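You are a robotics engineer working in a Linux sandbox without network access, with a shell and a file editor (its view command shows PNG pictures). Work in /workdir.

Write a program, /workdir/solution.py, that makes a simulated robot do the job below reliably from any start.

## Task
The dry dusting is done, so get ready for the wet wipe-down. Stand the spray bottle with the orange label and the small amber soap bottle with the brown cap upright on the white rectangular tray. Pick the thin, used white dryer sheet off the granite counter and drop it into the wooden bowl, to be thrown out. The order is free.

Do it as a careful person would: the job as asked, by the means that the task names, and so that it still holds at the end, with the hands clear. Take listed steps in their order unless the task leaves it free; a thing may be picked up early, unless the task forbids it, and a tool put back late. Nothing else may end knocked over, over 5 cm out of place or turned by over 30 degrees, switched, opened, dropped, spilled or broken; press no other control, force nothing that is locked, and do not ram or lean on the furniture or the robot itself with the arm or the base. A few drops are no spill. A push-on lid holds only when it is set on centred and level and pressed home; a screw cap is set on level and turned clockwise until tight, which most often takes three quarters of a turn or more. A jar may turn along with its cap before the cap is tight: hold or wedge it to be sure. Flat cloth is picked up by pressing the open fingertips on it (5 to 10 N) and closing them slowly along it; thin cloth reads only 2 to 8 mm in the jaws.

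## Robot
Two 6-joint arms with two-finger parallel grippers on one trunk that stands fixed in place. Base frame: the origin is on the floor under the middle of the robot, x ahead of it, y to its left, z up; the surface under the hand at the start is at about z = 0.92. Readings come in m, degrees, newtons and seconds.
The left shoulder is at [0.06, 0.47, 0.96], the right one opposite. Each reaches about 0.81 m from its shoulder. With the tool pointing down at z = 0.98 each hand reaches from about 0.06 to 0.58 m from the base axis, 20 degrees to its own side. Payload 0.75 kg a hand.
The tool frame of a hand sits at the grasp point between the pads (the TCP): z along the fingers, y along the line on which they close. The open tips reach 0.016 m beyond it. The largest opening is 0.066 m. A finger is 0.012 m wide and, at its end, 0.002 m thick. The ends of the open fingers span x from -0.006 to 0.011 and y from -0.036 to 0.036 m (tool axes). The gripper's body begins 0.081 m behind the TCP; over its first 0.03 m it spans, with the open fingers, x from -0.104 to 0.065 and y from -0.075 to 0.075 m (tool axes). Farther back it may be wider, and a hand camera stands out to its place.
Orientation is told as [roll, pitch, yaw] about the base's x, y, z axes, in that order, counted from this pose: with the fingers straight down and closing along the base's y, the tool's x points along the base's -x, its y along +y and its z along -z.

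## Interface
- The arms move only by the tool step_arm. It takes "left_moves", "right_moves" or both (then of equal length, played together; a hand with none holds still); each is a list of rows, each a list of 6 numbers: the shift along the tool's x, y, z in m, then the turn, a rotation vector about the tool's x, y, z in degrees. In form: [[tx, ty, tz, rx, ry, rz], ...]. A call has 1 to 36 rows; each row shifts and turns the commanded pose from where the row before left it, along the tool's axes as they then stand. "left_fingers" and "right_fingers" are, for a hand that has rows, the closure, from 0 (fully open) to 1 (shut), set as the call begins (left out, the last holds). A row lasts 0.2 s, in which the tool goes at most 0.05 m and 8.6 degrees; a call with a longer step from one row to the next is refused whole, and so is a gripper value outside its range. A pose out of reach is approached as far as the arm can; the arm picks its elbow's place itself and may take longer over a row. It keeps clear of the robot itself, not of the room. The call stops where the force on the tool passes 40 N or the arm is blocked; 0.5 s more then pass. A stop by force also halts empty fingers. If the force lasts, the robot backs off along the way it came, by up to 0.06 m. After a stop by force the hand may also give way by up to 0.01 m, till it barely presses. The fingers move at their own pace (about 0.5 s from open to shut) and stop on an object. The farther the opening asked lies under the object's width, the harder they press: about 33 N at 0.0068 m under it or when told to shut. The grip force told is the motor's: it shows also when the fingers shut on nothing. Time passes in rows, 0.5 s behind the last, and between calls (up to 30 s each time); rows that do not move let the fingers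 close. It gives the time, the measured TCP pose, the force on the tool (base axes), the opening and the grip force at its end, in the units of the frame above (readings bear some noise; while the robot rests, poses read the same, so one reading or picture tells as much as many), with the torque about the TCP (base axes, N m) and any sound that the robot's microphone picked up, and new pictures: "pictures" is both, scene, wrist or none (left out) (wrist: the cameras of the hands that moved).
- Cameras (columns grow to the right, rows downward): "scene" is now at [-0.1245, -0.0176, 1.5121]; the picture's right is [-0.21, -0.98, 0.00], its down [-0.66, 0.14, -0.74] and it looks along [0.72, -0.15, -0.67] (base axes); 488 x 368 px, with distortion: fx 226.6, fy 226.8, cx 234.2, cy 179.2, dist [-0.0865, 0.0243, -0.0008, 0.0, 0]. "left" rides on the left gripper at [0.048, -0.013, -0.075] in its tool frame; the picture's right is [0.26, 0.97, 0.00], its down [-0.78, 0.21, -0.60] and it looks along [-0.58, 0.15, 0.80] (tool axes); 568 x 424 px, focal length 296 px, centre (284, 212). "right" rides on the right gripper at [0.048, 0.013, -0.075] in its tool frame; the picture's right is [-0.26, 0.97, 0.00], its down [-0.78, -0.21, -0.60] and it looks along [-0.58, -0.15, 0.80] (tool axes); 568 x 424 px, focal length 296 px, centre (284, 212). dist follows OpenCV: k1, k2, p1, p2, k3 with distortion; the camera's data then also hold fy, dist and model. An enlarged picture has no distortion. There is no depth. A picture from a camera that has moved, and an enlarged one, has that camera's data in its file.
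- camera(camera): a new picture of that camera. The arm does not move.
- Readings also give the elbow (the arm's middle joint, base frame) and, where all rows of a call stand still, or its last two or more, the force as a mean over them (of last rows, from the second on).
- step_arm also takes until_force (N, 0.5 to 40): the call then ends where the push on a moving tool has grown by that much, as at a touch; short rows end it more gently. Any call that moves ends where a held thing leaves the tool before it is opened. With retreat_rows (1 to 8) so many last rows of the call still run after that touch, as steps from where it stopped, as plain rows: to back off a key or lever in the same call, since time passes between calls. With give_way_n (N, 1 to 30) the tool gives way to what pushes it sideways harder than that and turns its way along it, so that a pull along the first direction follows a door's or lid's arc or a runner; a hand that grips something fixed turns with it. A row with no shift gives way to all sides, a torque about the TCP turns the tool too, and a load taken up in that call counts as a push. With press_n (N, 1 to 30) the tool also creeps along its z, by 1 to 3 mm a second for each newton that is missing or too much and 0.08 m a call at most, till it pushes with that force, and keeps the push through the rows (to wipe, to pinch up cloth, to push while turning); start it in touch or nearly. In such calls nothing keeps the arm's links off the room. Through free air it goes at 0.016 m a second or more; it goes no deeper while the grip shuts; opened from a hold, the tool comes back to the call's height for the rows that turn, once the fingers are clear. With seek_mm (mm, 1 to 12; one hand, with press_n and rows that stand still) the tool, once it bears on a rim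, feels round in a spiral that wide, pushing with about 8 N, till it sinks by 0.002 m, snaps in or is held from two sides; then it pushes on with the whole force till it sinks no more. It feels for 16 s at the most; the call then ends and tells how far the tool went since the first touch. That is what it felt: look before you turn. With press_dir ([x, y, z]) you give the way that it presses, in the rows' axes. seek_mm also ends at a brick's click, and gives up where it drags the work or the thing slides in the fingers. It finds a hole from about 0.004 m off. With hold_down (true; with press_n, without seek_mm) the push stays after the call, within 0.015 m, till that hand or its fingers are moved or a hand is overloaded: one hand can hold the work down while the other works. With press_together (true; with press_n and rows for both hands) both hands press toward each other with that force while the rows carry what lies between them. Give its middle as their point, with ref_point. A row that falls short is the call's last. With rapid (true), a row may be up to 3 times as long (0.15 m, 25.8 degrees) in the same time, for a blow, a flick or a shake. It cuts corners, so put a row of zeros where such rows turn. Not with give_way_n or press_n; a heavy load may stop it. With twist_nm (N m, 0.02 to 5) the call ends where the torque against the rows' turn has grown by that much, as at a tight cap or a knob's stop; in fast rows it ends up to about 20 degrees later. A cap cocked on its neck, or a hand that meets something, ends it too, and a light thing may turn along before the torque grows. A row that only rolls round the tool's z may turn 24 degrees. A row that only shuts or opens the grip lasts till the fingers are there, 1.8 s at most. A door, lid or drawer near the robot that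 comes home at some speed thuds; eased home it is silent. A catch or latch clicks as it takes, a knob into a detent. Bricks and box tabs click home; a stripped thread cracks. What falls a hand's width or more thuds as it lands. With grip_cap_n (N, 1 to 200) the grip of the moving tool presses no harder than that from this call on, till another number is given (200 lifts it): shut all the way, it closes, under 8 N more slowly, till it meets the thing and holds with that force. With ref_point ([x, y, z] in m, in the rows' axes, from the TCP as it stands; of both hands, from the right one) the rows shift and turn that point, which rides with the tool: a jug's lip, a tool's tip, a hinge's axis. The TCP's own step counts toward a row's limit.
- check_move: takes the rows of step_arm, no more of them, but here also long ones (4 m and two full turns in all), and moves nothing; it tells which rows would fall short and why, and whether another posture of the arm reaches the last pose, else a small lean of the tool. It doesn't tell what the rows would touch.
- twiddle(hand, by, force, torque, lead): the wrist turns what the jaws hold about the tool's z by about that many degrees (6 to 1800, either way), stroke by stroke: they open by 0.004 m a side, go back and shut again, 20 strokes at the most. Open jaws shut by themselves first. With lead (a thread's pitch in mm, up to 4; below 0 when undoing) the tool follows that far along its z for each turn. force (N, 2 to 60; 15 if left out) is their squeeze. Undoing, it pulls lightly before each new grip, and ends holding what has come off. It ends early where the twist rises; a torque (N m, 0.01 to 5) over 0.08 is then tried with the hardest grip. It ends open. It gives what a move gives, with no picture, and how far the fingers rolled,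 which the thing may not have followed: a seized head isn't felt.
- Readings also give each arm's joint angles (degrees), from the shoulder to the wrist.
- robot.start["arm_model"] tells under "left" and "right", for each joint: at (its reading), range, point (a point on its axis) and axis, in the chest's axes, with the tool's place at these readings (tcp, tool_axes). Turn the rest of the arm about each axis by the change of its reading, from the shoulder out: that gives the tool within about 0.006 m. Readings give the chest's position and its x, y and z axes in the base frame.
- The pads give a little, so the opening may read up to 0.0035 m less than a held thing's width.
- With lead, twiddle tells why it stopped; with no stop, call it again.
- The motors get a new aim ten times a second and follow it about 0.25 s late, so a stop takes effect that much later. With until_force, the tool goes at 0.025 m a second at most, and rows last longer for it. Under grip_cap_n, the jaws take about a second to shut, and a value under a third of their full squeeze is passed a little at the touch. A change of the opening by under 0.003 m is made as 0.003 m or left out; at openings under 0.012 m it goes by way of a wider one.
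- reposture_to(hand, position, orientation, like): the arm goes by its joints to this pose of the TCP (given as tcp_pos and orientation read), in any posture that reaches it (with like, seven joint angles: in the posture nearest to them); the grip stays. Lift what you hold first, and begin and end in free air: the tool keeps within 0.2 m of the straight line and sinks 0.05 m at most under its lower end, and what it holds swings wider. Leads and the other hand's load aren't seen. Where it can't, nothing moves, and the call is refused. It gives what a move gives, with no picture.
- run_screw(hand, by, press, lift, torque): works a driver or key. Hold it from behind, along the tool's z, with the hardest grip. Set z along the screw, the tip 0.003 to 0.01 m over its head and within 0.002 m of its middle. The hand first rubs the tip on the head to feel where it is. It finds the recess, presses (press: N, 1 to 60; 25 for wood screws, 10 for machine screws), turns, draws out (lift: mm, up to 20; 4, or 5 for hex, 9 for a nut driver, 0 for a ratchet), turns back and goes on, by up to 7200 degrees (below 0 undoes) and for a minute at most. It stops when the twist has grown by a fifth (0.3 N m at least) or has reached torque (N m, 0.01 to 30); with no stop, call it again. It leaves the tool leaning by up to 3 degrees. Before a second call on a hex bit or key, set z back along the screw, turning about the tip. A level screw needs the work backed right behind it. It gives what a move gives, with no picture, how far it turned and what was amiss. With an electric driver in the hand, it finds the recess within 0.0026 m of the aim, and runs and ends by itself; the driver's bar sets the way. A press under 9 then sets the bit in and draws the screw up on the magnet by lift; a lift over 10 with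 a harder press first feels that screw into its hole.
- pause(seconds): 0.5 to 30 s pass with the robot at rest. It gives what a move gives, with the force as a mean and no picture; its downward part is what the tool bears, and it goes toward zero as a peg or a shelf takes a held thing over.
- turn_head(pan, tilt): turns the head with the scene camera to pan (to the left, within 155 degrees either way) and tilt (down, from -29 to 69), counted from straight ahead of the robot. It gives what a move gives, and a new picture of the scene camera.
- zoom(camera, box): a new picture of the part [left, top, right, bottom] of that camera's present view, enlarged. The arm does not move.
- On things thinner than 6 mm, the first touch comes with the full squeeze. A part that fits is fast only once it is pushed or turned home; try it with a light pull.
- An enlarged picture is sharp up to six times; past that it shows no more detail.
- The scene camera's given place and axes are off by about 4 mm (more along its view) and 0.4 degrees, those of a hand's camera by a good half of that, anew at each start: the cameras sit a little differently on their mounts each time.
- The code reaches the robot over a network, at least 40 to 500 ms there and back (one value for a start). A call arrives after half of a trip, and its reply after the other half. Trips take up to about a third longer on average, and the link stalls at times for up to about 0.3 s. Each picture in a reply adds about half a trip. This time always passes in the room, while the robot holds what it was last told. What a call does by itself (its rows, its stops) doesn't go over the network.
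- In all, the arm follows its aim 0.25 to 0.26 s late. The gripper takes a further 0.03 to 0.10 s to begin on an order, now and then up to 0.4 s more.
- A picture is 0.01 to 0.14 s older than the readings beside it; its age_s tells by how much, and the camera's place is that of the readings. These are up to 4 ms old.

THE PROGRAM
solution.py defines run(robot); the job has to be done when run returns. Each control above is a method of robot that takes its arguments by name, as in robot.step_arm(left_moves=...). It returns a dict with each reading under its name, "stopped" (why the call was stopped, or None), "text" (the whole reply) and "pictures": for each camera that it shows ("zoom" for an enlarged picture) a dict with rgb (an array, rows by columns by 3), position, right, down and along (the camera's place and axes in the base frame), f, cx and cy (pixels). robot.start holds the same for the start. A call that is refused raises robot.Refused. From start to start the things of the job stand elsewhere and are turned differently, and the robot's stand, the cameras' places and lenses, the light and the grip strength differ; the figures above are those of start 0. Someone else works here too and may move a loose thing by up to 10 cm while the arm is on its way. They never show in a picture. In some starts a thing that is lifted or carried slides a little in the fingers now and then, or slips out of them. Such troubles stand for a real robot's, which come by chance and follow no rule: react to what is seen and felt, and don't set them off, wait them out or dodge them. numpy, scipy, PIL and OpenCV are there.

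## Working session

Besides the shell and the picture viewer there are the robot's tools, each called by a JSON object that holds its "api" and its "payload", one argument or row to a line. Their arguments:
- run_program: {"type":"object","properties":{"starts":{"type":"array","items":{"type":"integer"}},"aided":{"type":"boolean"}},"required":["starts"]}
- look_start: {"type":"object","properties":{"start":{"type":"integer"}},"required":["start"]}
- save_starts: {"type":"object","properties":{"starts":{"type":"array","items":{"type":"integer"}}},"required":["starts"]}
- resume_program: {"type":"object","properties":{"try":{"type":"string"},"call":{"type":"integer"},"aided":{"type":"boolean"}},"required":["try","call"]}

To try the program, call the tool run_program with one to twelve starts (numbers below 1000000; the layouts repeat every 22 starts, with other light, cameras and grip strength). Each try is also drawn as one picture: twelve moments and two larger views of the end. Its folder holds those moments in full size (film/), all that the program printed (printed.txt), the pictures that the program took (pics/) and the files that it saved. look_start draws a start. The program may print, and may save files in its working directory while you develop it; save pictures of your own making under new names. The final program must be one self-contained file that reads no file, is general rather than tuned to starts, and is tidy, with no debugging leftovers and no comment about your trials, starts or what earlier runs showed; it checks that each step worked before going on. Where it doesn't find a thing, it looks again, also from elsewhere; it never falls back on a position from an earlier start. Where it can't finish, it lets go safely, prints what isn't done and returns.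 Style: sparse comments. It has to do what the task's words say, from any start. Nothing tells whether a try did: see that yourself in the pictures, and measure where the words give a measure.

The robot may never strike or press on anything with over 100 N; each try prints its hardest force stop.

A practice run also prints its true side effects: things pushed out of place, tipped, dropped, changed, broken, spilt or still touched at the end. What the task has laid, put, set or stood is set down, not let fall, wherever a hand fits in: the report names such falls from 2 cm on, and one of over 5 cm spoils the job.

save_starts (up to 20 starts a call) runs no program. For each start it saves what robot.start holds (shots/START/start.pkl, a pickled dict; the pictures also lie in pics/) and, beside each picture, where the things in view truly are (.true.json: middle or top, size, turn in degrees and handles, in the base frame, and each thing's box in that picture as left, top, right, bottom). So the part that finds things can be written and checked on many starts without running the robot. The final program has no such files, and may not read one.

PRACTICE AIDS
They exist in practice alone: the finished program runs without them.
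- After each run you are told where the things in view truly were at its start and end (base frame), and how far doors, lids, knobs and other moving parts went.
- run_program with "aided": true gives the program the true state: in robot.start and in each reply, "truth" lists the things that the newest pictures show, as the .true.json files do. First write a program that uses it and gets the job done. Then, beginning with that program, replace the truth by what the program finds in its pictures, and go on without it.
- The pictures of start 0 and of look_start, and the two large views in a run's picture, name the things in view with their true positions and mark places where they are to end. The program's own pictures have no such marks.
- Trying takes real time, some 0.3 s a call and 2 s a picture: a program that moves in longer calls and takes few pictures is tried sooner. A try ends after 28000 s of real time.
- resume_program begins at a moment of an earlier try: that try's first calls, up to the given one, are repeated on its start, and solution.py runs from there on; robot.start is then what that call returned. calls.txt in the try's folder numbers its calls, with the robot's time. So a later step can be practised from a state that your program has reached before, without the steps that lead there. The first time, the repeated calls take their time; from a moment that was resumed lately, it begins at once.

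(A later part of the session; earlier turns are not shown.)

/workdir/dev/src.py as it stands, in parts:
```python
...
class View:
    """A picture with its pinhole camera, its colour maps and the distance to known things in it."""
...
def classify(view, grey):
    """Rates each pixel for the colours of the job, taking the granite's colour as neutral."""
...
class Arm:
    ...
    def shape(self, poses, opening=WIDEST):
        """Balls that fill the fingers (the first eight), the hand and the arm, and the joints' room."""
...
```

```bash
cd /workdir && cat dev/p3_arm.py dev/p4_plan.py
```

```text
FINGER_BALLS = np.array([[0.003, 0.035, 0.012, 0.006], [0.001, 0.04, -0.004, 0.011], [-0.001, 0.047, -0.028, 0.018],
                         [-0.003, 0.055, -0.06, 0.026]])
HAND_BALLS = np.array([[-0.003, -0.05, -0.1, 0.03], [-0.003, 0, -0.1, 0.03], [-0.003, 0.05, -0.1, 0.03],
                       [0.048, 0, -0.08, 0.024], [-0.08, 0, -0.11, 0.032], [-0.04, 0, -0.13, 0.028],
                       [0, 0, -0.15, 0.04], [0, 0, -0.2, 0.045]])


class Arm:
    """Kinematics and motion of one arm, in true poses."""

    def __init__(self, link, side):
        self.link, self.side = link, side
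        model = link.robot.start["arm_model"][side]
        point = np.array(model["point"])
        self.shoulder = point[1] + link.robot.start["chest position"]
        self.upper = np.linalg.norm(point[3] - point[1])
        self.fore = np.linalg.norm(point[5] - point[3])
        self.hand = np.linalg.norm(model["tcp"] - point[5])
        self.lowest = np.radians(model["range"][1][1] - model["at"][1]) + np.arcsin(
            (point[3] - point[1]) @ level(bearing(point[5] - point[1])) / self.upper)
        self.offset, self.twist = np.zeros(3), np.eye(3)
        self.mount = self.grey = None
        self.outward = np.sign(self.shoulder[1])
        self.rest = Pose(self.shoulder + [0.19, -0.03 * self.outward, 0.3],
                         tool_axes(-0.9 * self.outward, np.radians(56)))

    def reading(self, name):
        return self.link.last[f"{self.side}_{name}"]

    def read_pose(self):
        axes = Rotation.from_euler("xyz", self.reading("orientation"), degrees=True).as_matrix()
        return Pose(np.array(self.reading("tcp_pos")), axes @ FINGERS_DOWN)

    def pose(self):
        read = self.read_pose()
        return Pose(read.p + self.offset, read.R @ self.twist)

    def as_read(self, pose):
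        return Pose(pose.p - self.offset, pose.R @ self.twist.T)

    def posture(self, poses):
        """Elbow, wrist and the room (degrees) left to the nearest joint limit or singularity."""
        poses = self.as_read(poses)
        fingers = poses.R[..., 2]
        wrist = poses.p - self.hand * fingers
        span = wrist - self.shoulder
        out, far = level(bearing(span)), np.linalg.norm(span, axis=-1)
        cos_open = (self.upper ** 2 + far ** 2 - self.fore ** 2) / (2 * self.upper * far)
        opening = np.arccos(np.clip(cos_open, -1, 1))
        lean = np.arctan2(dot(span, out), span[..., 2]) - opening
        elbow = self.shoulder + self.upper * (np.sin(lean)[..., None] * out + np.cos(lean)[..., None] * UP)
        fore, across = unit(wrist - elbow), np.cross(UP, out)
        hinge = unit(np.cross(fore, fingers))
        bend = np.degrees(np.arccos(np.clip(dot(fore, fingers), -1, 1)))
        swivel = np.degrees(np.arccos(np.clip(dot(hinge, across), -1, 1)))
        roll = np.degrees(np.arccos(np.clip(dot(hinge, poses.R[..., 1]), -1, 1)))
        room = np.minimum.reduce([
            2 * (np.degrees(opening) - 7), np.degrees(self.lowest - lean) - 2, 72 - np.degrees(opening),
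            bend - 10, 123 - bend, 115 - swivel, 168 - roll, 400 * (dot(span, out) - 0.07),
            100 - np.abs(np.degrees(bearing(span)))])
        return elbow, wrist, room

    def shape(self, poses, opening=WIDEST):
        """Balls that fill the fingers (the first eight), the hand and the arm, and the joints' room."""
        elbow, wrist, room = self.posture(poses)
        finger = FINGER_BALLS - [0, (WIDEST - opening) / 2, 0, 0]
        hand = np.concatenate([finger, finger * [1, -1, 1, 1], HAND_BALLS])
        t = np.linspace(0.15, 1.0, 6)[:, None]
        centres = np.concatenate([poses.p[:, None] + hand[:, :3] @ poses.R.transpose(0, 2, 1),
                                  wrist[:, None] + t * (elbow - wrist)[:, None]], axis=1)
        radii = np.broadcast_to(np.r_[hand[:, 3], np.full(len(t), 0.04)], centres.shape[:2])
        return np.concatenate([centres, radii[..., None]], axis=-1), room

    def swing(self, a, b):
        """A path on which the wrist turns round the shoulder, so that it stays within reach."""
        ends = []
        for pose in (a, b):
            span = pose.p - self.hand * pose.R[:, 2] - self.shoulder
            back = turn(-UP * bearing(span))
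            ends.append((bearing(span), back @ span, back @ pose.R))
        (yaw0, span0, axes0), (yaw1, span1, axes1) = ends
        t = np.linspace(0.0, 1.0, steps_between(a, b, 0.012, 2.5) + 1)[:, None]
        yaw = turn((yaw0 + t * (yaw1 - yaw0)) * UP)
        axes = yaw @ axes0 @ turn(t * rotvec(axes0.T @ axes1))
        wrist = self.shoulder + np.einsum("nij,nj->ni", yaw, span0 + t * (span1 - span0))
        return Pose(wrist + self.hand * axes[..., 2], axes)

    def step(self, rows, fingers=None, **options):
        options[f"{self.side}_moves"] = np.asarray(rows, float).tolist()
        if fingers is not None:
            options[f"{self.side}_fingers"] = float(fingers)
        return self.link.call("step_arm", **options)["stopped"]

    def follow(self, path, speed=0.15, **options):
        """Runs along a path that begins where the hand is. Returns why it stopped early, if it did."""
        path = self.as_read(path)
        turns = rotvec(path.R[:-1].transpose(0, 2, 1) @ path.R[1:])
        lengths = np.maximum(np.linalg.norm(np.diff(path.p, axis=0), axis=1), 0.3 * np.linalg.norm(turns, axis=1))
        along = np.r_[0.0, np.cumsum(lengths + 1e-9)]
        t = np.linspace(0.0, 1.0, int(np.ceil(along[-1] / (0.2 * speed) * 1.25)) + 1)[1:]
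        marks = np.interp(t - np.sin(2 * np.pi * t) / (8 * np.pi), along / along[-1], np.arange(len(along)))
        rows, last = [], path[0]
        for mark in marks:
            i = min(int(mark), len(turns) - 1)
            here = Pose(path.p[i] + (mark - i) * (path.p[i + 1] - path.p[i]), path.R[i] @ turn((mark - i) * turns[i]))
            rows.append(np.r_[last.R.T @ (here.p - last.p), np.degrees(rotvec(last.R.T @ here.R))])
            last = here
        for first in range(0, len(rows), 36):
            stopped = self.step(rows[first:first + 36], **options)
            if stopped:
                return stopped
        return None

    def run(self, path, speed=0.15, **options):
        stopped = self.follow(path, speed, **options)
        if stopped:
            raise Trouble(f"the {self.side} arm was stopped: {stopped}")

    def slide(self, goal, speed=0.06, within=None):
        """Goes straight to a pose and, if asked, takes up what the soft joints fall short."""
        self.run(line(self.pose(), goal), speed)
        if within:
            self.settle(goal, within)

    def settle(self, goal, within):
        for _ in range(4):
            now = self.pose()
            if np.linalg.norm(goal.p - now.p) < within and np.linalg.norm(rotvec(now.R.T @ goal.R)) < 0.025:
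                break
            self.run(line(now, goal), 0.05)

    def grip(self, closure, rows=2, **options):
        self.step(np.zeros((rows, 6)), fingers=closure, **options)
        return self.reading("grip_width")


class Link:
    """The robot and its newest readings."""

    def __init__(self, robot):
        self.robot, self.last = robot, dict(robot.start)

    def call(self, control, **arguments):
        try:
            reply = getattr(self.robot, control)(**arguments)
        except self.robot.Refused as refusal:
            raise Trouble(f"{control} was refused: {refusal}") from refusal
        self.last.update(reply)
        return reply


class Space:
    """What the arm must not touch: the counter, the tray and balls."""

    def __init__(self, tray, ball_sets):
        self.tray = tray
        self.balls = np.concatenate([*ball_sets, [[0.0, 0.0, -9.0, 0.0]]])
        self.tree = cKDTree(self.balls[:, :3])

    def to_things(self, balls):
        distances, nearest = self.tree.query(balls[..., :3], k=3, distance_upper_bound=0.13)
        gaps = (distances - np.r_[self.balls[:, 3], 0.0][nearest]).min(axis=-1)
        return np.minimum(gaps - balls[..., 3], 0.06).min(axis=-1)

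    def to_surfaces(self, balls):
        gaps = balls[..., 2] - COUNTER
        if self.tray is not None:
            out = np.concatenate([self.tray.beyond(balls), balls[..., 2:3] - Tray.TOP], axis=-1)
            gaps = np.minimum(gaps, np.linalg.norm(np.maximum(out, 0), axis=-1) + np.minimum(out.max(axis=-1), 0))
        return (gaps - balls[..., 3]).min(axis=-1)

    def gap(self, balls):
        return np.minimum(self.to_things(balls), self.to_surfaces(balls))


def risk(room, gap):
    """What a pose costs for coming near joint limits and things; endless if it is not possible."""
    cost = ramp(room, 12.0, 0.0) ** 2 + 2 * ramp(gap, 0.04, 0.005) ** 2
    return np.where((room > 0) & (gap > 0.005), cost, np.inf)


def carried(poses, load):
    centres = poses.p[:, None] + load[:, :3] @ poses.R.transpose(0, 2, 1)
    return np.concatenate([centres, np.broadcast_to(load[:, 3:], centres.shape[:2] + (1,))], axis=-1)


def as_load(balls, tool):
    return np.c_[(balls[:, :3] - tool.p) @ tool.R, balls[:, 3]]


def route(arm, start, goal, space, load=None, opening=WIDEST):
    """A short clear path between two poses. Its ends may be as tight as they are."""
    def tightness(path):
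        balls, room = arm.shape(path, opening)
        gap = space.gap(balls)
        return room, gap if load is None else np.minimum(gap, space.gap(carried(path, load)))

    (room0, room1), (gap0, gap1) = tightness(stack([start, goal]))

    def cost(path):
        room, gap = tightness(path)
        steps = np.linalg.norm(np.diff(path.p, axis=0), axis=1)
        gone = np.r_[0.0, np.cumsum(steps)]
        need = np.minimum.reduce([np.full(len(gap), 0.018), gap0 - 0.004 + 0.1 * gone, gap1 - 0.004 + 0.1 * (gone[-1] - gone)])
        if (gap < need).any() or room.min() < min(room0, room1, 1.0) - 1.0:
            return np.inf
        return np.sum(steps * (1 + 6 * ramp(gap[1:], 0.05, 0.015) ** 2 + ramp(room[1:], 8.0, 0.0))) + 0.002 * len(gap)

    def by_way_of(*vias):
        stops = [start, *vias, goal]
        return stack([arm.swing(a, b) for a, b in zip(stops, stops[1:])])

    def drawn_in(pose, inward, height):
        return pose.shifted(inward * level(bearing(arm.shoulder - pose.p)) + max(height - pose.p[2], 0.0) * UP)

    direct = by_way_of()
    paths = [direct, line(start, goal)]
    top, low = max(start.p[2], goal.p[2]), min(start.p[2], goal.p[2])
    for height in (low, top, top + 0.05, top + 0.1, top + 0.16):
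        for inward in (0.0, 0.05, 0.1, 0.16):
            first, second = drawn_in(start, inward, height), drawn_in(goal, inward, height)
            paths += [by_way_of(first), by_way_of(second), by_way_of(first, second)]
    middle = direct[len(direct.p) // 2]
    paths += [by_way_of(middle.shifted(by)) for by in grid(*[[-0.12, -0.06, 0.0, 0.06, 0.12]] * 2, [0.0])]
    costs = [cost(path) for path in paths]
    dice = np.random.default_rng(0)
    for _ in range(600):
        if np.isfinite(min(costs)):
            break
        vias = [end.shifted(dice.uniform([-0.16, -0.16, 0.0], [0.16, 0.16, 0.22])) for end in (start, middle, goal)]
        paths.append(by_way_of(*[Pose(via.p, turn(UP * dice.normal(0, 0.3)) @ via.R) for via in vias if dice.random() < 0.7]))
        costs.append(cost(paths[-1]))
    if not np.isfinite(min(costs)):
        raise Trouble(f"no clear way for the {arm.side} arm")
    return paths[int(np.argmin(costs))]


CARRY_OVER = 0.03


@dataclass
class Transfer:
    """How one arm takes a bottle and where it stands it."""
    cost: float
    arm: Arm
    bottle: Bottle
    grasp: Pose
    release: Pose

    @property
    def placed(self):
        return self.bottle.moved(self.grasp, self.release)


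def vantage(grasps):
    """Where the hand stops to look at an upright bottle before it goes in."""
    ahead = np.cross(grasps.R[..., 1], UP)
    pitch = np.radians(52) - np.arcsin(-grasps.R[..., 2, 2])
    return Pose(grasps.p - 0.12 * ahead + 0.09 * UP, turn(pitch[..., None] * grasps.R[..., 1]) @ grasps.R)


def hands_round(arm, points, dip):
    """Poses at these points with headings on both sides of the arm's own, and how far each is off it."""
    offsets = np.radians(np.arange(-70, 71, 10))
    headings = (bearing(points - arm.shoulder)[:, None] + offsets).ravel()
    poses = Pose(np.repeat(points, len(offsets), axis=0), turn(headings[:, None] * UP) @ tool_axes(0.0, dip))
    return poses, np.abs(np.tile(offsets, len(points)))


def pose_risk(arm, stages, space):
    shapes = [arm.shape(poses) for poses in stages]
    return risk(np.min([room for _, room in shapes], axis=0), np.min([space.gap(balls) for balls, _ in shapes], axis=0))


def upright_grasp(arm, bottle, dip, space):
    kind = bottle.kind
    grasps, off_line = hands_round(arm, bottle.at([kind.grip_height]), dip)
    way_in = [grasps, grasps.backed(0.03), grasps.backed(0.06), vantage(grasps)]
    lifted = grasps.shifted(UP * max(Tray.TOP + CARRY_OVER - bottle.foot[2], CARRY_OVER))
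    costs = pose_risk(arm, way_in + [lifted], space) + 0.25 * off_line ** 2
    if kind.has_nozzle:
        head = Space(None, [bottle.balls()[-9:]])
        shapes = [arm.shape(poses)[0] for poses in way_in] + [arm.shape(grasps, 2 * kind.radius(kind.grip_height))[0]]
        gap = np.min([head.to_things(balls) for balls in shapes], axis=0)
        costs = costs + np.where(gap > -0.002, 2 * ramp(gap, 0.014, 0.0) ** 2, np.inf)
    best = int(np.argmin(costs))
    return costs[best], grasps[best]


def best_release(arm, bottle, grasp, spots, space):
    """The cheapest way to stand a held bottle on one of the spots, given as rows of x, y, z, cost."""
    dip = np.arcsin(-dot(grasp.R[:, 2], bottle.axis))
    releases, off_line = hands_round(arm, spots[:, :3] + dot(grasp.p - bottle.foot, bottle.axis) * UP, dip)
    stages = [releases, releases.shifted(CARRY_OVER * UP), releases.backed(0.05), releases.backed(0.11)]
    beside = space.to_things(carried(releases, as_load(bottle.balls(), grasp)))
    costs = pose_risk(arm, stages, space) + risk(90.0, beside) + 0.25 * off_line ** 2
    costs = costs + np.repeat(spots[:, 3], len(costs) // len(spots))
    best = int(np.argmin(costs))
    return costs[best], releases[best]


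def plan_transfer(arms, bottle, spots, space):
    plans = []
    for arm in arms:
        for dip in bottle.kind.dips:
            cost, grasp = upright_grasp(arm, bottle, np.radians(dip), space)
            if np.isfinite(cost):
                more, release = best_release(arm, bottle, grasp, spots, space)
                cost += more + 0.01 * (bottle.kind.dips[-1] - dip) + 0.5 * np.linalg.norm(release.p - grasp.p)
                plans.append(Transfer(cost, arm, bottle, grasp, release))
    return min((plan for plan in plans if np.isfinite(plan.cost)), key=lambda plan: plan.cost, default=None)


def tray_spots(tray, alongs):
    return np.array([[*tray.spot(along, across), 10 * abs(across) + 12 * max(abs(along) - 0.055, 0)]
                     for along, across in grid(alongs, [-0.024, -0.012, 0.0, 0.012, 0.024])])


def plan_pinch(arms, sheet, bowl, space):
    """The arm and pose with which to pinch the sheet near its middle, fingertips on it, and the pose over the bowl."""
    flat, plans = cKDTree(sheet.points[:, :2]), []
    for arm in arms:
        over = over_bowl(arm, bowl, space)
        for dip in np.radians([88, 78, 68, 58, 48]) if over is not None else ():
            spots = sheet.middle + grid(*[np.arange(-0.06, 0.061, 0.015)] * 2, [0.0])
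            spots = spots[flat.query(spots[:, :2])[0] < 0.004]
            spots[:, 2] = COUNTER + 0.017
            poses, off_line = hands_round(arm, spots, dip)
            tips = poses.p[:, None] + np.array([[0.005, y, 0.017] for y in (-0.04, -0.02, 0.02, 0.04)]) @ poses.R.transpose(0, 2, 1)
            off_sheet = flat.query(tips[..., :2])[0].max(axis=1)
            balls, room = arm.shape(poses)
            room = np.minimum(room, arm.posture(poses.backed(0.06))[2])
            gap = np.minimum(space.to_things(balls), space.to_surfaces(balls[:, 8:]))
            costs = (risk(room, gap) + 60 * off_sheet + 20 * np.linalg.norm((poses.p - sheet.middle)[:, :2], axis=1)
                     + 0.2 * off_line ** 2 + 1.5 * (np.pi / 2 - dip) ** 2)
            if len(costs) and np.isfinite(costs.min()):
                plans.append((costs.min(), arm, poses[int(np.argmin(costs))]))
    return min(plans, key=lambda plan: plan[0])[1:] if plans else None


def over_bowl(arm, bowl, space):
    """Poses high over the bowl's middle and down in it, or None."""
    plans = []
    for dip in np.radians([85, 75, 65, 55, 45, 35]):
        lows, off_line = hands_round(arm, bowl.middle[None] + 0.005 * UP, dip)
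        highs = lows.shifted(0.14 * UP)
        costs = pose_risk(arm, [lows, highs], space) + 0.3 * off_line ** 2 + 0.5 * (np.pi / 2 - dip) ** 2
        best = int(np.argmin(costs))
        plans.append((costs[best], highs[best], lows[best]))
    cost, high, low = min(plans, key=lambda plan: plan[0])
    return (high, low) if np.isfinite(cost) else None
```

```bash
cd /workdir && cat dev/p5_job.py
```

```text
class Eyes:
    """Takes pictures and places them in the common frame."""

    def __init__(self, link, arms):
        self.link, self.arms = link, arms
        self.granite = self.grey = self.frame = self.scene_pose = None

    def aim(self):
        pan = self.link.last["head pan, tilt"][0] / 2
        self.frame = self.link.call("turn_head", pan=pan, tilt=41)["pictures"]["scene"]

    def placed(self, view):
        if self.scene_pose is not None:
            view.eye, view.axes = self.scene_pose
        return view

    def enlarged(self, left, top, width):
        height, full = self.frame["rgb"].shape[:2]
        size = np.array([width, width * height / full])
        corner = np.clip([left, top], 0, [full, height] - size)
        box = [int(n) for n in (*corner, *(corner + size))]
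        return self.link.call("zoom", camera="scene", box=box)["pictures"]["zoom"]

    def panorama(self):
        height, full = self.frame["rgb"].shape[:2]
        width = 0.37 * full
        tops = self.frame["cy"] - np.array([0.95, 0.05]) * width * height / full
        return self.placed(View.stitched([self.enlarged(left, top, width)
                                          for top in tops for left in np.linspace(0, full - width, 3)]))

    def close_up(self, point, size=0.42):
        """The scene camera's view of the surroundings of a point, with the arms marked as hiding."""
        wide = self.placed(View(self.frame))
        local = (point - wide.eye) @ wide.axes
        pixel = cv2.projectPoints(local[None], np.zeros(3), np.zeros(3),
                                  np.array([[wide.f, 0, wide.centre[0]], [0, wide.f, wide.centre[1]], [0, 0, 1]]),
                                  np.array(self.frame.get("dist", np.zeros(5)), float))[0].ravel()
        width = min(wide.f * size / local[2], 0.6 * wide.rgb.shape[1])
        view = self.placed(View(self.enlarged(pixel[0] - width / 2, pixel[1] - 0.377 * width, width)))
        classify(view, self.grey)
        for arm in self.arms:
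            view.cover_balls(arm.shape(stack([arm.pose()]), arm.reading("grip_width"))[0][0])
        return view

    def raw_hand_view(self, arm):
        view = View(self.link.call("camera", camera=arm.side)["pictures"][arm.side])
        read = arm.read_pose()
        if arm.mount is None:
            arm.mount = mount_error(view, read)
        view.eye = view.eye + read.R @ arm.mount
        cover_fingers(view, read, arm.reading("grip_width"))
        return view

    def hand_view(self, arm, view=None):
        """A hand camera's view. Where it shows enough granite, the arm learns its true pose from it."""
        view = view or self.raw_hand_view(arm)
        read = arm.read_pose()
        flecks = self.granite.match(view)
        if flecks is not None:
            fix = self.granite.align([(view, read.p, flecks)])[1]
            if np.linalg.norm(fix[:3]) < 0.04 and np.linalg.norm(fix[3:]) < 0.22:
                arm.offset, arm.twist = fix[:3], read.R.T @ turn(fix[3:]) @ read.R
                arm.grey = granite_colour(view, flecks[0])
        view.move(read.p, arm.offset, read.R @ arm.twist @ read.R.T)
        classify(view, view.rgb.mean(axis=(0, 1)) if arm.grey is None else arm.grey)
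        return view

    def survey(self):
        """Views of the whole counter from the head and from both resting hands."""
        scene, hands = self.panorama(), [self.raw_hand_view(arm) for arm in self.arms]
        self.granite = Granite(scene)
        if self.scene_pose is None:
            matches = [(view, arm.read_pose().p, self.granite.match(view)) for arm, view in zip(self.arms, hands)]
            fix = self.granite.align([m for m in matches if m[2] is not None], scene_too=True)[0]
            scene.move(scene.eye, fix[:3], turn(fix[3:]))
            self.scene_pose, self.granite = (scene.eye, scene.axes), Granite(scene)
        flecks = self.granite.points
        self.grey = granite_colour(scene, flecks[np.linalg.norm(flecks[:, :2] - [0.55, 0.0], axis=1) < 0.35])
        classify(scene, self.grey)
        return [scene] + [self.hand_view(arm, view) for arm, view in zip(self.arms, hands)]


def identify(views, kind, tray, near=None):
    """A bottle, standing or lying, if one is seen well enough."""
    found = find_bottle(views, kind, tray, near)
    if found is None or found.score < 0.62:
        fallen = find_bottle(views, kind, tray, near, lying=True)
        found = max((b for b in (found, fallen) if b is not None), key=lambda b: b.score, default=None)
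    if found is None or found.score < 0.42:
        return None
    return replace(found, nozzle=nozzle_way(views, found)) if kind.has_nozzle else found


class Job:
    def __init__(self, robot):
        self.link = Link(robot)
        self.arms = [Arm(self.link, side) for side in ("left", "right")]
        self.eyes = Eyes(self.link, self.arms)
        self.tray = self.bowl = self.sheet = None
        self.bottles, self.clutter = {}, np.zeros((0, 4))

    def space(self, without=None, bottles=None):
        bottles = self.bottles.values() if bottles is None else bottles
        balls = [b.balls() for b in bottles if b.kind is not without] + [self.clutter]
        return Space(self.tray, balls + ([] if self.bowl is None else [self.bowl.balls()]))

    def clear_the_view(self):
        for arm in self.arms:
            now = arm.pose()
            out = (now.p - arm.shoulder) * [1, 1, 0]
            raised = now.shifted(0.045 * UP - unit(out) * max(np.linalg.norm(out) - 0.32, 0.0))
            arm.run(stack([line(now, raised), arm.swing(raised, arm.rest)]), 0.18)
        self.eyes.aim()

    def go(self, arm, goal, space=None, speed=0.18):
        arm.run(route(arm, arm.pose(), goal, space or self.space()), speed)

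    def look(self):
        views = self.eyes.survey()
        scene = views[0]
        self.tray, self.bottles = find_tray([scene]), {}
        for kind in (SPRAY, SOAP):
            bottle = identify(views, kind, self.tray)
            if bottle is not None:
                self.bottles[kind] = bottle
                for view in views:
                    view.cover_balls(bottle.balls())
        self.tray, self.bowl = find_tray([scene]), find_bowl(scene)
        if self.tray is not None:
            scene.cover_hull(self.tray.corners(), 0.0)
        self.sheet = find_sheet(scene)
        if self.sheet is not None:
            scene.cover_hull(self.sheet.points, 0.0)
        if self.bowl is not None:
            scene.cover_hull(np.concatenate([self.bowl.ring(0.1), self.bowl.ring(0.07, 0.052)]), 0.0)
        self.clutter = find_clutter(views)

    def is_placed(self, kind):
        bottle = self.bottles.get(kind)
        return (bottle is not None and self.tray is not None and bottle.upright and bottle.foot[2] > COUNTER + 0.02
                and self.tray.margin(bottle.foot) > kind.radius(0) + 0.006)

    def sheet_in_bowl(self):
        if self.sheet is None or self.bowl is None:
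            return False
        eye = self.eyes.scene_pose[0]
        at_rim = eye + (self.sheet.points - eye) * (Bowl.RIM - eye[2]) / (self.sheet.points[:, 2:] - eye[2])
        return np.mean(np.linalg.norm(at_rim - self.bowl.middle, axis=1) < Bowl.RADIUS + 0.005) > 0.85

    def choose_transfer(self):
        """The next bottle to move, chosen so that the other can follow."""
        waiting = [b for b in self.bottles.values() if not self.is_placed(b.kind)]
        anywhere = tray_spots(self.tray, np.linspace(-0.072, 0.072, 9))
        plans = []
        for bottle in waiting:
            others = [b for b in self.bottles.values() if b is not bottle]
            if others and others[0] not in waiting:
                plans.append(plan_transfer(self.arms, bottle, anywhere, self.space(bottle.kind)))
                continue
            for end in (-1, 1):
                plan = plan_transfer(self.arms, bottle, tray_spots(self.tray, [0.055 * end, 0.068 * end]), self.space(bottle.kind))
                if plan is not None and others:
                    then = plan_transfer(self.arms, others[0], tray_spots(self.tray, [-0.055 * end, -0.068 * end]),
                                         self.space(bottles=[plan.placed]))
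                    plan.cost += 20.0 if then is None else then.cost
                plans.append(plan)
        return min((plan for plan in plans if plan is not None), key=lambda plan: plan.cost, default=None)

    def sight(self, arm, point, without=None):
        views = [self.eyes.close_up(point), self.eyes.hand_view(arm)]
        for view in views:
            for bottle in self.bottles.values():
                if bottle.kind is not without:
                    view.cover_balls(bottle.balls())
        return views

    def confirm(self, arm, bottle):
        """The bottle, measured anew from close by; it must still be where it was."""
        seen = find_bottle(self.sight(arm, bottle.at(0.1), bottle.kind), bottle.kind, self.tray, bottle.foot)
        if seen is None or seen.score < 0.4:
            raise Trouble(f"the {bottle.kind.name} is no longer seen at its place")
        seen = self.bottles[bottle.kind] = replace(seen, nozzle=bottle.nozzle)
        if np.linalg.norm(seen.foot - bottle.foot) > 0.018:
            raise Trouble(f"the {bottle.kind.name} has been moved")
        return seen

    def take(self, plan):
        arm, bottle, grasp, kind = plan.arm, plan.bottle, plan.grasp, plan.bottle.kind
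        self.go(arm, vantage(grasp))
        for distance in (0.055, 0.0):
            bottle = self.confirm(arm, bottle)
            grasp = Pose(bottle.at(kind.grip_height), grasp.R)
            arm.slide(grasp.backed(distance), 0.07 if distance else 0.04, within=0.0025)
        bottle = self.confirm(arm, bottle)
        if abs(dot(bottle.foot - arm.pose().p, grasp.R[:, 1])) > 0.004:
            arm.settle(Pose(bottle.at(kind.grip_height), grasp.R), 0.002)
        width = arm.grip(1.0, rows=5, grip_cap_n=40)
        if abs(width + 0.002 - 2 * kind.radius(kind.grip_height)) > 0.008:
            raise Trouble(f"the fingers shut to {width:.3f} m, which is not the {kind.name}")
        return bottle.moved(arm.pose(), Pose(np.zeros(3), np.eye(3)))

    def check_hold(self, arm, held):
        """The held bottle in the tool's axes, measured anew."""
        tool_frame = Pose(np.zeros(3), np.eye(3))
        if arm.reading("grip_width") < 0.012:
            raise Trouble(f"the {held.kind.name} has slipped out of the fingers")
        views = self.sight(arm, held.moved(tool_frame, arm.pose()).at(0.08), held.kind)
        seen = fit_held(views, held.moved(tool_frame, arm.pose()), arm.pose())
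        return seen.moved(arm.pose(), tool_frame) if seen.score > 0.35 else held, views

    def transfer(self, plan):
        arm, kind, tool_frame = plan.arm, plan.bottle.kind, Pose(np.zeros(3), np.eye(3))
        print(f"{arm.side} hand takes the {kind.name}")
        held = self.take(plan)
        spot = plan.placed.foot

        def standing(height):
            axes = plan.release.R
            tilt = np.cross(axes @ held.axis, UP)
            axes = turn(unit(tilt) * np.arcsin(np.linalg.norm(tilt))) @ axes
            return Pose(spot + height * UP - axes @ held.foot, axes)

        foot = held.moved(tool_frame, arm.pose()).foot
        arm.slide(arm.pose().shifted(UP * max(spot[2] + CARRY_OVER - foot[2], CARRY_OVER)), 0.06, within=0.006)
        held, _ = self.check_hold(arm, held)
        arm.run(route(arm, arm.pose(), standing(CARRY_OVER), self.space(kind), held.balls(), arm.reading("grip_width")), 0.1)
        held, views = self.check_hold(arm, held)
        arm.slide(standing(0.012), 0.04, within=0.003)
        self.lower(arm, held.moved(tool_frame, arm.pose()).foot[2] - spot[2])
        self.bottles[kind] = held.moved(tool_frame, arm.pose())
        arm.grip(0.0, rows=3)
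        arm.slide(arm.pose().backed(0.1), 0.06)

    def lower(self, arm, gap):
        """Goes down until the arm is held back by what it sets down."""
        top, asked = arm.pose().p[2], 0.0
        for step in (gap + 0.004, 0.005, 0.005, 0.005, 0.005):
            before = arm.pose().p[2]
            arm.slide(arm.pose().shifted(-step * UP), 0.02)
            asked += step
            if asked > gap + 0.005 and before - arm.pose().p[2] < 0.4 * step:
                return

    def discard_sheet(self):
        space = self.space()
        plan = plan_pinch(self.arms, self.sheet, self.bowl, space)
        if plan is None:
            raise Trouble("no arm reaches both the dryer sheet and the bowl")
        arm, pinch = plan
        print(f"{arm.side} hand takes the dryer sheet")
        self.go(arm, pinch.backed(0.04).shifted(0.05 * UP))
        self.sight(arm, pinch.p)
        arm.slide(pinch.shifted(0.012 * UP), 0.05, within=0.003)
        arm.step(np.zeros((10, 6)), press_n=7, press_dir=(-UP @ arm.read_pose().R).tolist())
        arm.step(np.zeros((12, 6)), fingers=1.0, grip_cap_n=7, press_n=7, press_dir=(-UP @ arm.read_pose().R).tolist())
        arm.grip(1.0, grip_cap_n=200)
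        now = arm.pose()
        arm.run(arm.swing(now, now.shifted(0.17 * UP + 0.06 * level(bearing(arm.shoulder - now.p)))), 0.08)
        self.sight(arm, pinch.p + 0.06 * UP)
        high, low = over_bowl(arm, self.bowl, space)
        arm.run(route(arm, arm.pose(), high, space), 0.1)
        self.sight(arm, self.bowl.middle + 0.06 * UP)
        arm.slide(low, 0.05)
        self.sight(arm, self.bowl.middle)
        arm.grip(0.0, rows=4)
        arm.slide(high, 0.08)

    def withdraw(self, arm):
        if np.linalg.norm(arm.pose().p - arm.rest.p) > 0.04:
            arm.grip(0.0, rows=3)
            self.go(arm, arm.rest)

    def undone(self):
        return ([f"the {kind.name} is not standing on the tray" for kind in (SPRAY, SOAP) if not self.is_placed(kind)]
                + ([] if self.sheet_in_bowl() else ["the dryer sheet is not in the bowl"]))

    def run(self):
        self.clear_the_view()
        for _ in range(6):
            self.look()
            if not self.undone():
                print("done")
                return
            try:
                plan = self.choose_transfer()
                if plan is not None:
                    self.transfer(plan)
                else:
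                    self.discard_sheet()
            except Trouble as trouble:
                print(trouble)
            for arm in self.arms:
                self.withdraw(arm)
        print("not done:", "; ".join(self.undone()))


def run(robot):
    Job(robot).run()
```

{"api": "run_program", "payload": {
  "starts": [0]
}}

```text
start 0: the program ran to its end; ended at 121 s after 131 calls; force stops 0; side effects: none; picture: runs/005_start0/film.png
truly, at the start (base frame, m): surface spray bottle middle [0.39, -0.22, 1.011], turned 180.0 degrees; decor riser top [0.47, -0.35, 0.959], turned 0.0 degrees; soap bottle middle [0.553, -0.05, 0.99], turned 75.0 degrees; used dryer sheet middle [0.421, -0.054, 0.925], its own corners [[0.389, -0.168, 0.933], [0.48, -0.151, 0.92], [0.442, 0.027, 0.955], [0.461, 0.018, 0.932]], 62% lying open; wooden bowl middle [0.42, 0.177, 0.946], turned 12.0 degrees; surface spray head middle [0.396, -0.22, 1.039], turned 180.0 degrees; surface spray trigger middle [0.418, -0.22, 1.103], turned to -0.0 degrees (shut 0.0, open 17.0); surface spray nozzle middle [0.431, -0.22, 1.131], turned to -0.0 degrees (shut -90.0, open 0.0); decor riser middle [0.47, -0.35, 0.94], turned 0.0 degrees; flip lid middle [0.553, -0.05, 1.067], turned to -0.0 degrees (shut 0.0, open 150.0); cap middle [0.553, -0.05, 1.055], turned 75.0 degrees; window spray nozzle middle [0.596, 0.214, 1.166], turned to -0.0 degrees (shut -90.0, open 0.0); window spray trigger middle [0.611, 0.215, 1.137], turned to -0.0 degrees (shut 0.0, open 17.0); window spray head middle [0.64, 0.217, 1.061], turned 4.0 degrees
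truly, at the end (base frame, m): surface spray bottle middle [0.39, -0.22, 1.011], turned 180.0 degrees; decor riser top [0.47, -0.35, 0.959], turned 0.0 degrees; soap bottle middle [0.553, -0.05, 0.99], turned 75.0 degrees; used dryer sheet middle [0.421, -0.054, 0.925], its own corners [[0.389, -0.168, 0.933], [0.48, -0.151, 0.92], [0.442, 0.027, 0.955], [0.461, 0.018, 0.932]], 62% lying open; wooden bowl middle [0.42, 0.177, 0.946], turned 12.0 degrees; surface spray head middle [0.396, -0.22, 1.039], turned 180.0 degrees; surface spray nozzle middle [0.431, -0.22, 1.131], turned to -0.0 degrees (shut -90.0, open 0.0); surface spray trigger middle [0.418, -0.22, 1.103], turned to -0.0 degrees (shut 0.0, open 17.0); decor riser middle [0.47, -0.35, 0.94], turned 0.0 degrees; window spray nozzle middle [0.596, 0.214, 1.166], turned to -0.0 degrees (shut -90.0, open 0.0); window spray trigger middle [0.611, 0.215, 1.137], turned to -0.0 degrees (shut 0.0, open 17.0)
truly, parts that move: surface spray trigger turns from 0 (shut) to 17 (open) degrees: -0 at the start, -0 to -0 on the way, -0 at the end; surface spray nozzle turns from -90 (shut) to 0 (open) degrees: -0 at the start, -0 to -0 on the way, -0 at the end; flip lid turns from 0 (shut) to 150 (open) degrees: -0 at the start, -0 to -0 on the way, -0 at the end; window spray nozzle turns from -90 (shut) to 0 (open) degrees: -0 at the start, -0 to -0 on the way, -0 at the end; window spray trigger turns from 0 (shut) to 17 (open) degrees: -0 at the start, -0 to -0 on the way, -0 at the end
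right hand takes the spray bottle
the spray bottle is no longer seen at its place
right hand takes the spray bottle
the spray bottle is no longer seen at its place
right hand takes the spray bottle
the spray bottle is no longer seen at its place
right hand takes the spray bottle
the spray bottle is no longer seen at its place
right hand takes the spray bottle
the spray bottle is no longer seen at its place
right hand takes the spray bottle
the spray bottle is no longer seen at its place
not done: the spray bottle is not standing on the tray; the soap bottle is not standing on the tray; the dryer sheet is not in the bowl
```

View /workdir/start0/pics/000_scene.png

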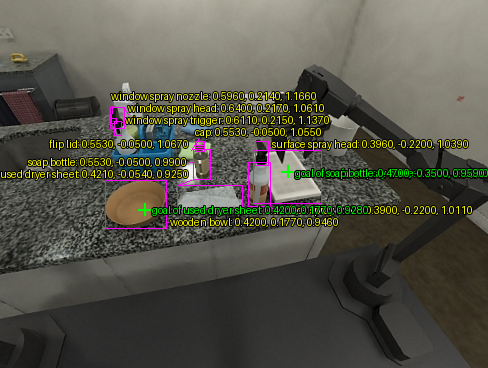

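```bash
cd /workdir && head -40 runs/005_start0/log.txt; ls runs/005_start0 runs/005_start0/pics | head -60
```

```text
[1 3s]   step left 13 {} [0.2526, 0.4428, 1.2594] F [9.0, 0.2, 10.3] w 0.066 0.0  
[2 6s]   step right 13 {} [0.2512, -0.4445, 1.2598] F [7.6, -0.9, 11.0] w 0.066 0.0  
[11 8s]   hand left off [-2.7  4.3  0.8] twist [0.2 0.8 0.8] true [0.2494 0.4465 1.2602]
[11 8s]   hand right off [-2.2 -0.9 -0.6] twist [ 1.1  0.8 -4.6] true [ 0.2486 -0.4456  1.2587]
[11 8s] LOOK tray Tray(middle=array([ 0.471 , -0.3517,  0.959 ]), yaw=np.float64(0.008), score=0.7116692413546645) bowl Bowl(middle=array([0.418, 0.18 , 0.972]), score=1.0) sheet (array([ 0.4227, -0.06  ,  0.926 ]), np.float64(0.0185)) clutter 3081 
     spray bottle foot [ 0.3905 -0.2205  0.92  ] axis [0. 0. 1.] noz [1.   0.06 0.  ] s 0.83
     soap bottle foot [ 0.555 -0.05   0.92 ] axis [0. 0. 1.] noz None s 0.86
[11 8s] PLAN ('right', 'spray bottle', np.float64(0.26), 'z', array([ 0.63,  0.47, -0.62]), 'to', array([ 0.526 , -0.3513,  0.959 ]), array([ 0.76,  0.19, -0.62]))
[11 8s] >> right hand takes the spray bottle
[12 14s]   step right 7 {} [0.2932, -0.2903, 1.1616] F [1.4, -1.2, 8.4] w 0.066 0.0  
[14 14s]   hand right off [-0.9  0.3  2.9] twist [ 0.7 -1.2 -5.6] true [ 0.2923 -0.29    1.1645]
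[14 14s] confirm spray bottle foot [ 0.3895 -0.22    0.92  ] axis [0. 0. 1.] noz [1.   0.06 0.  ] s 0.84
[15 17s]   step right 9 {} [0.3558, -0.246, 1.0971] F [1.4, -0.2, 8.0] w 0.066 0.1  
[17 17s]   hand right off [-2.6  2.7  3.2] twist [ 0.  -1.2 -6.2] true [ 0.3532 -0.2433  1.1003]
[17 17s] confirm spray bottle foot [ 0.389 -0.22   0.92 ] axis [0. 0. 1.] noz [1.   0.06 0.  ] s 0.87
[18 20s]   step right 9 {} [0.3878, -0.2238, 1.056] F [-10.8, -6.9, -4.7] w 0.066 0.1  
[19 21s]   step right 2 {} [0.3921, -0.2219, 1.062] F [-9.6, -5.4, -4.0] w 0.066 0.1  
[21 21s]   hand right off [-3.   3.4  3.2] twist [-0.2 -1.1 -6.3] true [ 0.3891 -0.2185  1.0652]
[21 21s] >> the spray bottle is no longer seen at its place
[22 23s]   step right 3 {'right_fingers': 0.0} [0.3928, -0.222, 1.0632] F [-8.8, -5.1, -3.7] w 0.066 0.0  
[23 26s]   step right 13 {} [0.2521, -0.4436, 1.2557] F [-3.8, 4.8, -13.6] w 0.066 0.2  
[31 26s]   hand left off [-2.6  4.6  1. ] twist [0.2 0.8 0.8] true [0.248  0.4462 1.2602]
[31 26s]   hand right off [-2.2 -0.9 -0.9] twist [ 1.3  0.6 -4.6] true [ 0.2499 -0.4445  1.2548]
[31 26s] LOOK tray Tray(middle=array([ 0.4713, -0.351 ,  0.959 ]), yaw=np.float64(0.008), score=0.7151239661527887) bowl Bowl(middle=array([0.418, 0.18 , 0.972]), score=1.0) sheet (array([ 0.4227, -0.0599,  0.926 ]), np.float64(0.0185)) clutter 3272 
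     spray bottle foot [ 0.39 -0.22  0.92] axis [0. 0. 1.] noz [1.   0.06 0.  ] s 0.87
     soap bottle foot [ 0.5545 -0.05    0.92  ] axis [0. 0. 1.] noz None s 0.88
[31 26s] PLAN ('right', 'spray bottle', np.float64(0.26), 'z', array([ 0.63,  0.48, -0.62]), 'to', array([ 0.5262, -0.3506,  0.959 ]), array([ 0.76,  0.2 , -0.62]))
[31 26s] >> right hand takes the spray bottle
[32 32s]   step right 7 {} [0.2946, -0.2943, 1.1632] F [0.4, -1.3, 8.3] w 0.066 0.1  
[34 32s]   hand right off [-0.8  0.5  2.8] twist [ 0.7 -1.1 -5.6] true [ 0.2938 -0.2938  1.166 ]
[34 32s] confirm spray bottle foot [ 0.3895 -0.22    0.92  ] axis [0. 0. 1.] noz [1.   0.06 0.  ] s 0.84
[35 35s]   step right 10 {} [0.3573, -0.2467, 1.0957] F [1.4, -0.2, 7.6] w 0.066 0.0  
[36 36s]   step right 1 {} [0.3564, -0.2457, 1.0948] F [-1.1, -2.2, -2.0] w 0.066 0.0  
[37 37s]   step right 1 {} [0.3557, -0.2447, 1.0948] F [6.1, 6.5, 6.3] w 0.066 0.0  
[38 37s]   step right 1 {} [0.3565, -0.2452, 1.0948] F [6.7, 4.7, -0.2] w 0.066 0.1  
[39 38s]   step right 1 {} [0.3555, -0.2485, 1.0948] F [1.8, 2.8, -7.5] w 0.066 0.1  
[41 38s]   hand right off [-2.4  2.1  3.1] twist [ 0.  -1.2 -6.2] true [ 0.3531 -0.2464  1.0979]
[41 38s] confirm spray bottle foot [ 0.389 -0.22   0.92 ] axis [0. 0. 1.] noz [1.   0.06 0.  ] s 0.88
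[42 41s]   step right 9 {} [0.3887, -0.2257, 1.0706] F [-8.9, -9.5, -3.7] w 0.066 0.0  
[43 42s]   step right 2 {} [0.3919, -0.2207, 1.0652] F [-10.4, -6.1, -7.6] w 0.066 0.0  
runs/005_start0:
calls.txt
film
film.png
log.txt
pics
printed.txt
solution.py
v011_survey.pkl
v014_sight.pkl
v017_sight.pkl
v021_sight.pkl
v031_survey.pkl
v034_sight.pkl
v041_sight.pkl
v045_sight.pkl
v055_survey.pkl
v058_sight.pkl
v061_sight.pkl
v065_sight.pkl
v075_survey.pkl
v078_sight.pkl
v085_sight.pkl
v089_sight.pkl
v099_survey.pkl
v102_sight.pkl
v105_sight.pkl
v109_sight.pkl
v119_survey.pkl
v122_sight.pkl
v125_sight.pkl
v129_sight.pkl

runs/005_start0/pics:
000_left.json
000_left.png
000_right.json
000_right.png
000_scene.json
000_scene.png
004_scene.json
004_scene.png
005_zoom.json
005_zoom.png
006_zoom.json
006_zoom.png
007_zoom.json
007_zoom.png
008_zoom.json
008_zoom.png
009_zoom.json
009_zoom.png
010_zoom.json
010_zoom.png
011_left.json
011_left.png
012_right.json
012_right.png
015_zoom.json
015_zoom.png
```

```bash
cd /workdir && cat > dev/lib.py <<'EOF'
import sys, pickle, glob
sys.path.insert(0, '/workdir/dev')
from src import *
import src
np.set_printoptions(precision=4, suppress=True, linewidth=200)
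def load(path):
    d = pickle.load(open(path, 'rb')); views = []
    for v in d['views']:
        rgb = cv2.imdecode(v['jpg'], cv2.IMREAD_UNCHANGED)
        w = View(dict(rgb=rgb, position=v['eye'], right=v['axes'][:, 0], down=v['axes'][:, 1], along=v['axes'][:, 2], f=v['f'], cx=v['centre'][0], cy=v['centre'][1]))
        w.free = cv2.imdecode(v['free'], cv2.IMREAD_UNCHANGED).astype(np.float32) / 1000
        classify(w, v['grey']); w.grey = v['grey']; views.append(w)
    return views, d
def save(name, images, cols=2, size=(568, 424)):
    ims = []
    for im in images:
        if im.ndim == 2: im = np.dstack([np.uint8(np.clip(im, 0, 1) * 255)] * 3)
        k = min(size[0] / im.shape[1], size[1] / im.shape[0])
        im = cv2.resize(im, None, fx=k, fy=k, interpolation=cv2.INTER_AREA)
        c = np.zeros((size[1], size[0], 3), np.uint8); c[:im.shape[0], :im.shape[1]] = im[:size[1], :size[0]]; ims.append(c)
    while len(ims) % cols: ims.append(np.zeros_like(ims[0]))
    out = np.vstack([np.hstack(ims[i:i + cols]) for i in range(0, len(ims), cols)])
    cv2.imwrite(f'/workdir/pics/{name}.png', out[..., ::-1])
def shade(v):
    im = v.rgb.copy(); m = np.uint8(v.free < 8)
    cs, _ = cv2.findContours(m, cv2.RETR_LIST, cv2.CHAIN_APPROX_NONE); cv2.drawContours(im, cs, -1, (0, 255, 255), 1); return im
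EOF
cat > dev/show.py <<'EOF'
import sys; from lib import *
# show.py out run n1 n2 ...
out, run = sys.argv[1:3]; ims = []
for n in sys.argv[3:]:
    views, d = load(glob.glob(f'/workdir/runs/{run}/v{int(n):03d}_*.pkl')[0]); ims += [shade(v) for v in views]
save(out, ims, cols=2 if len(ims) <= 4 else 3 if len(ims) % 3 == 0 and len(views) == 3 else 4, size=(568, 424) if len(ims) <= 4 else (426, 318))
EOF
cd dev && python3 show.py a 005_start0 14 17 21 && python3 show.py b 005_start0 11
```

```text
(no output)
```

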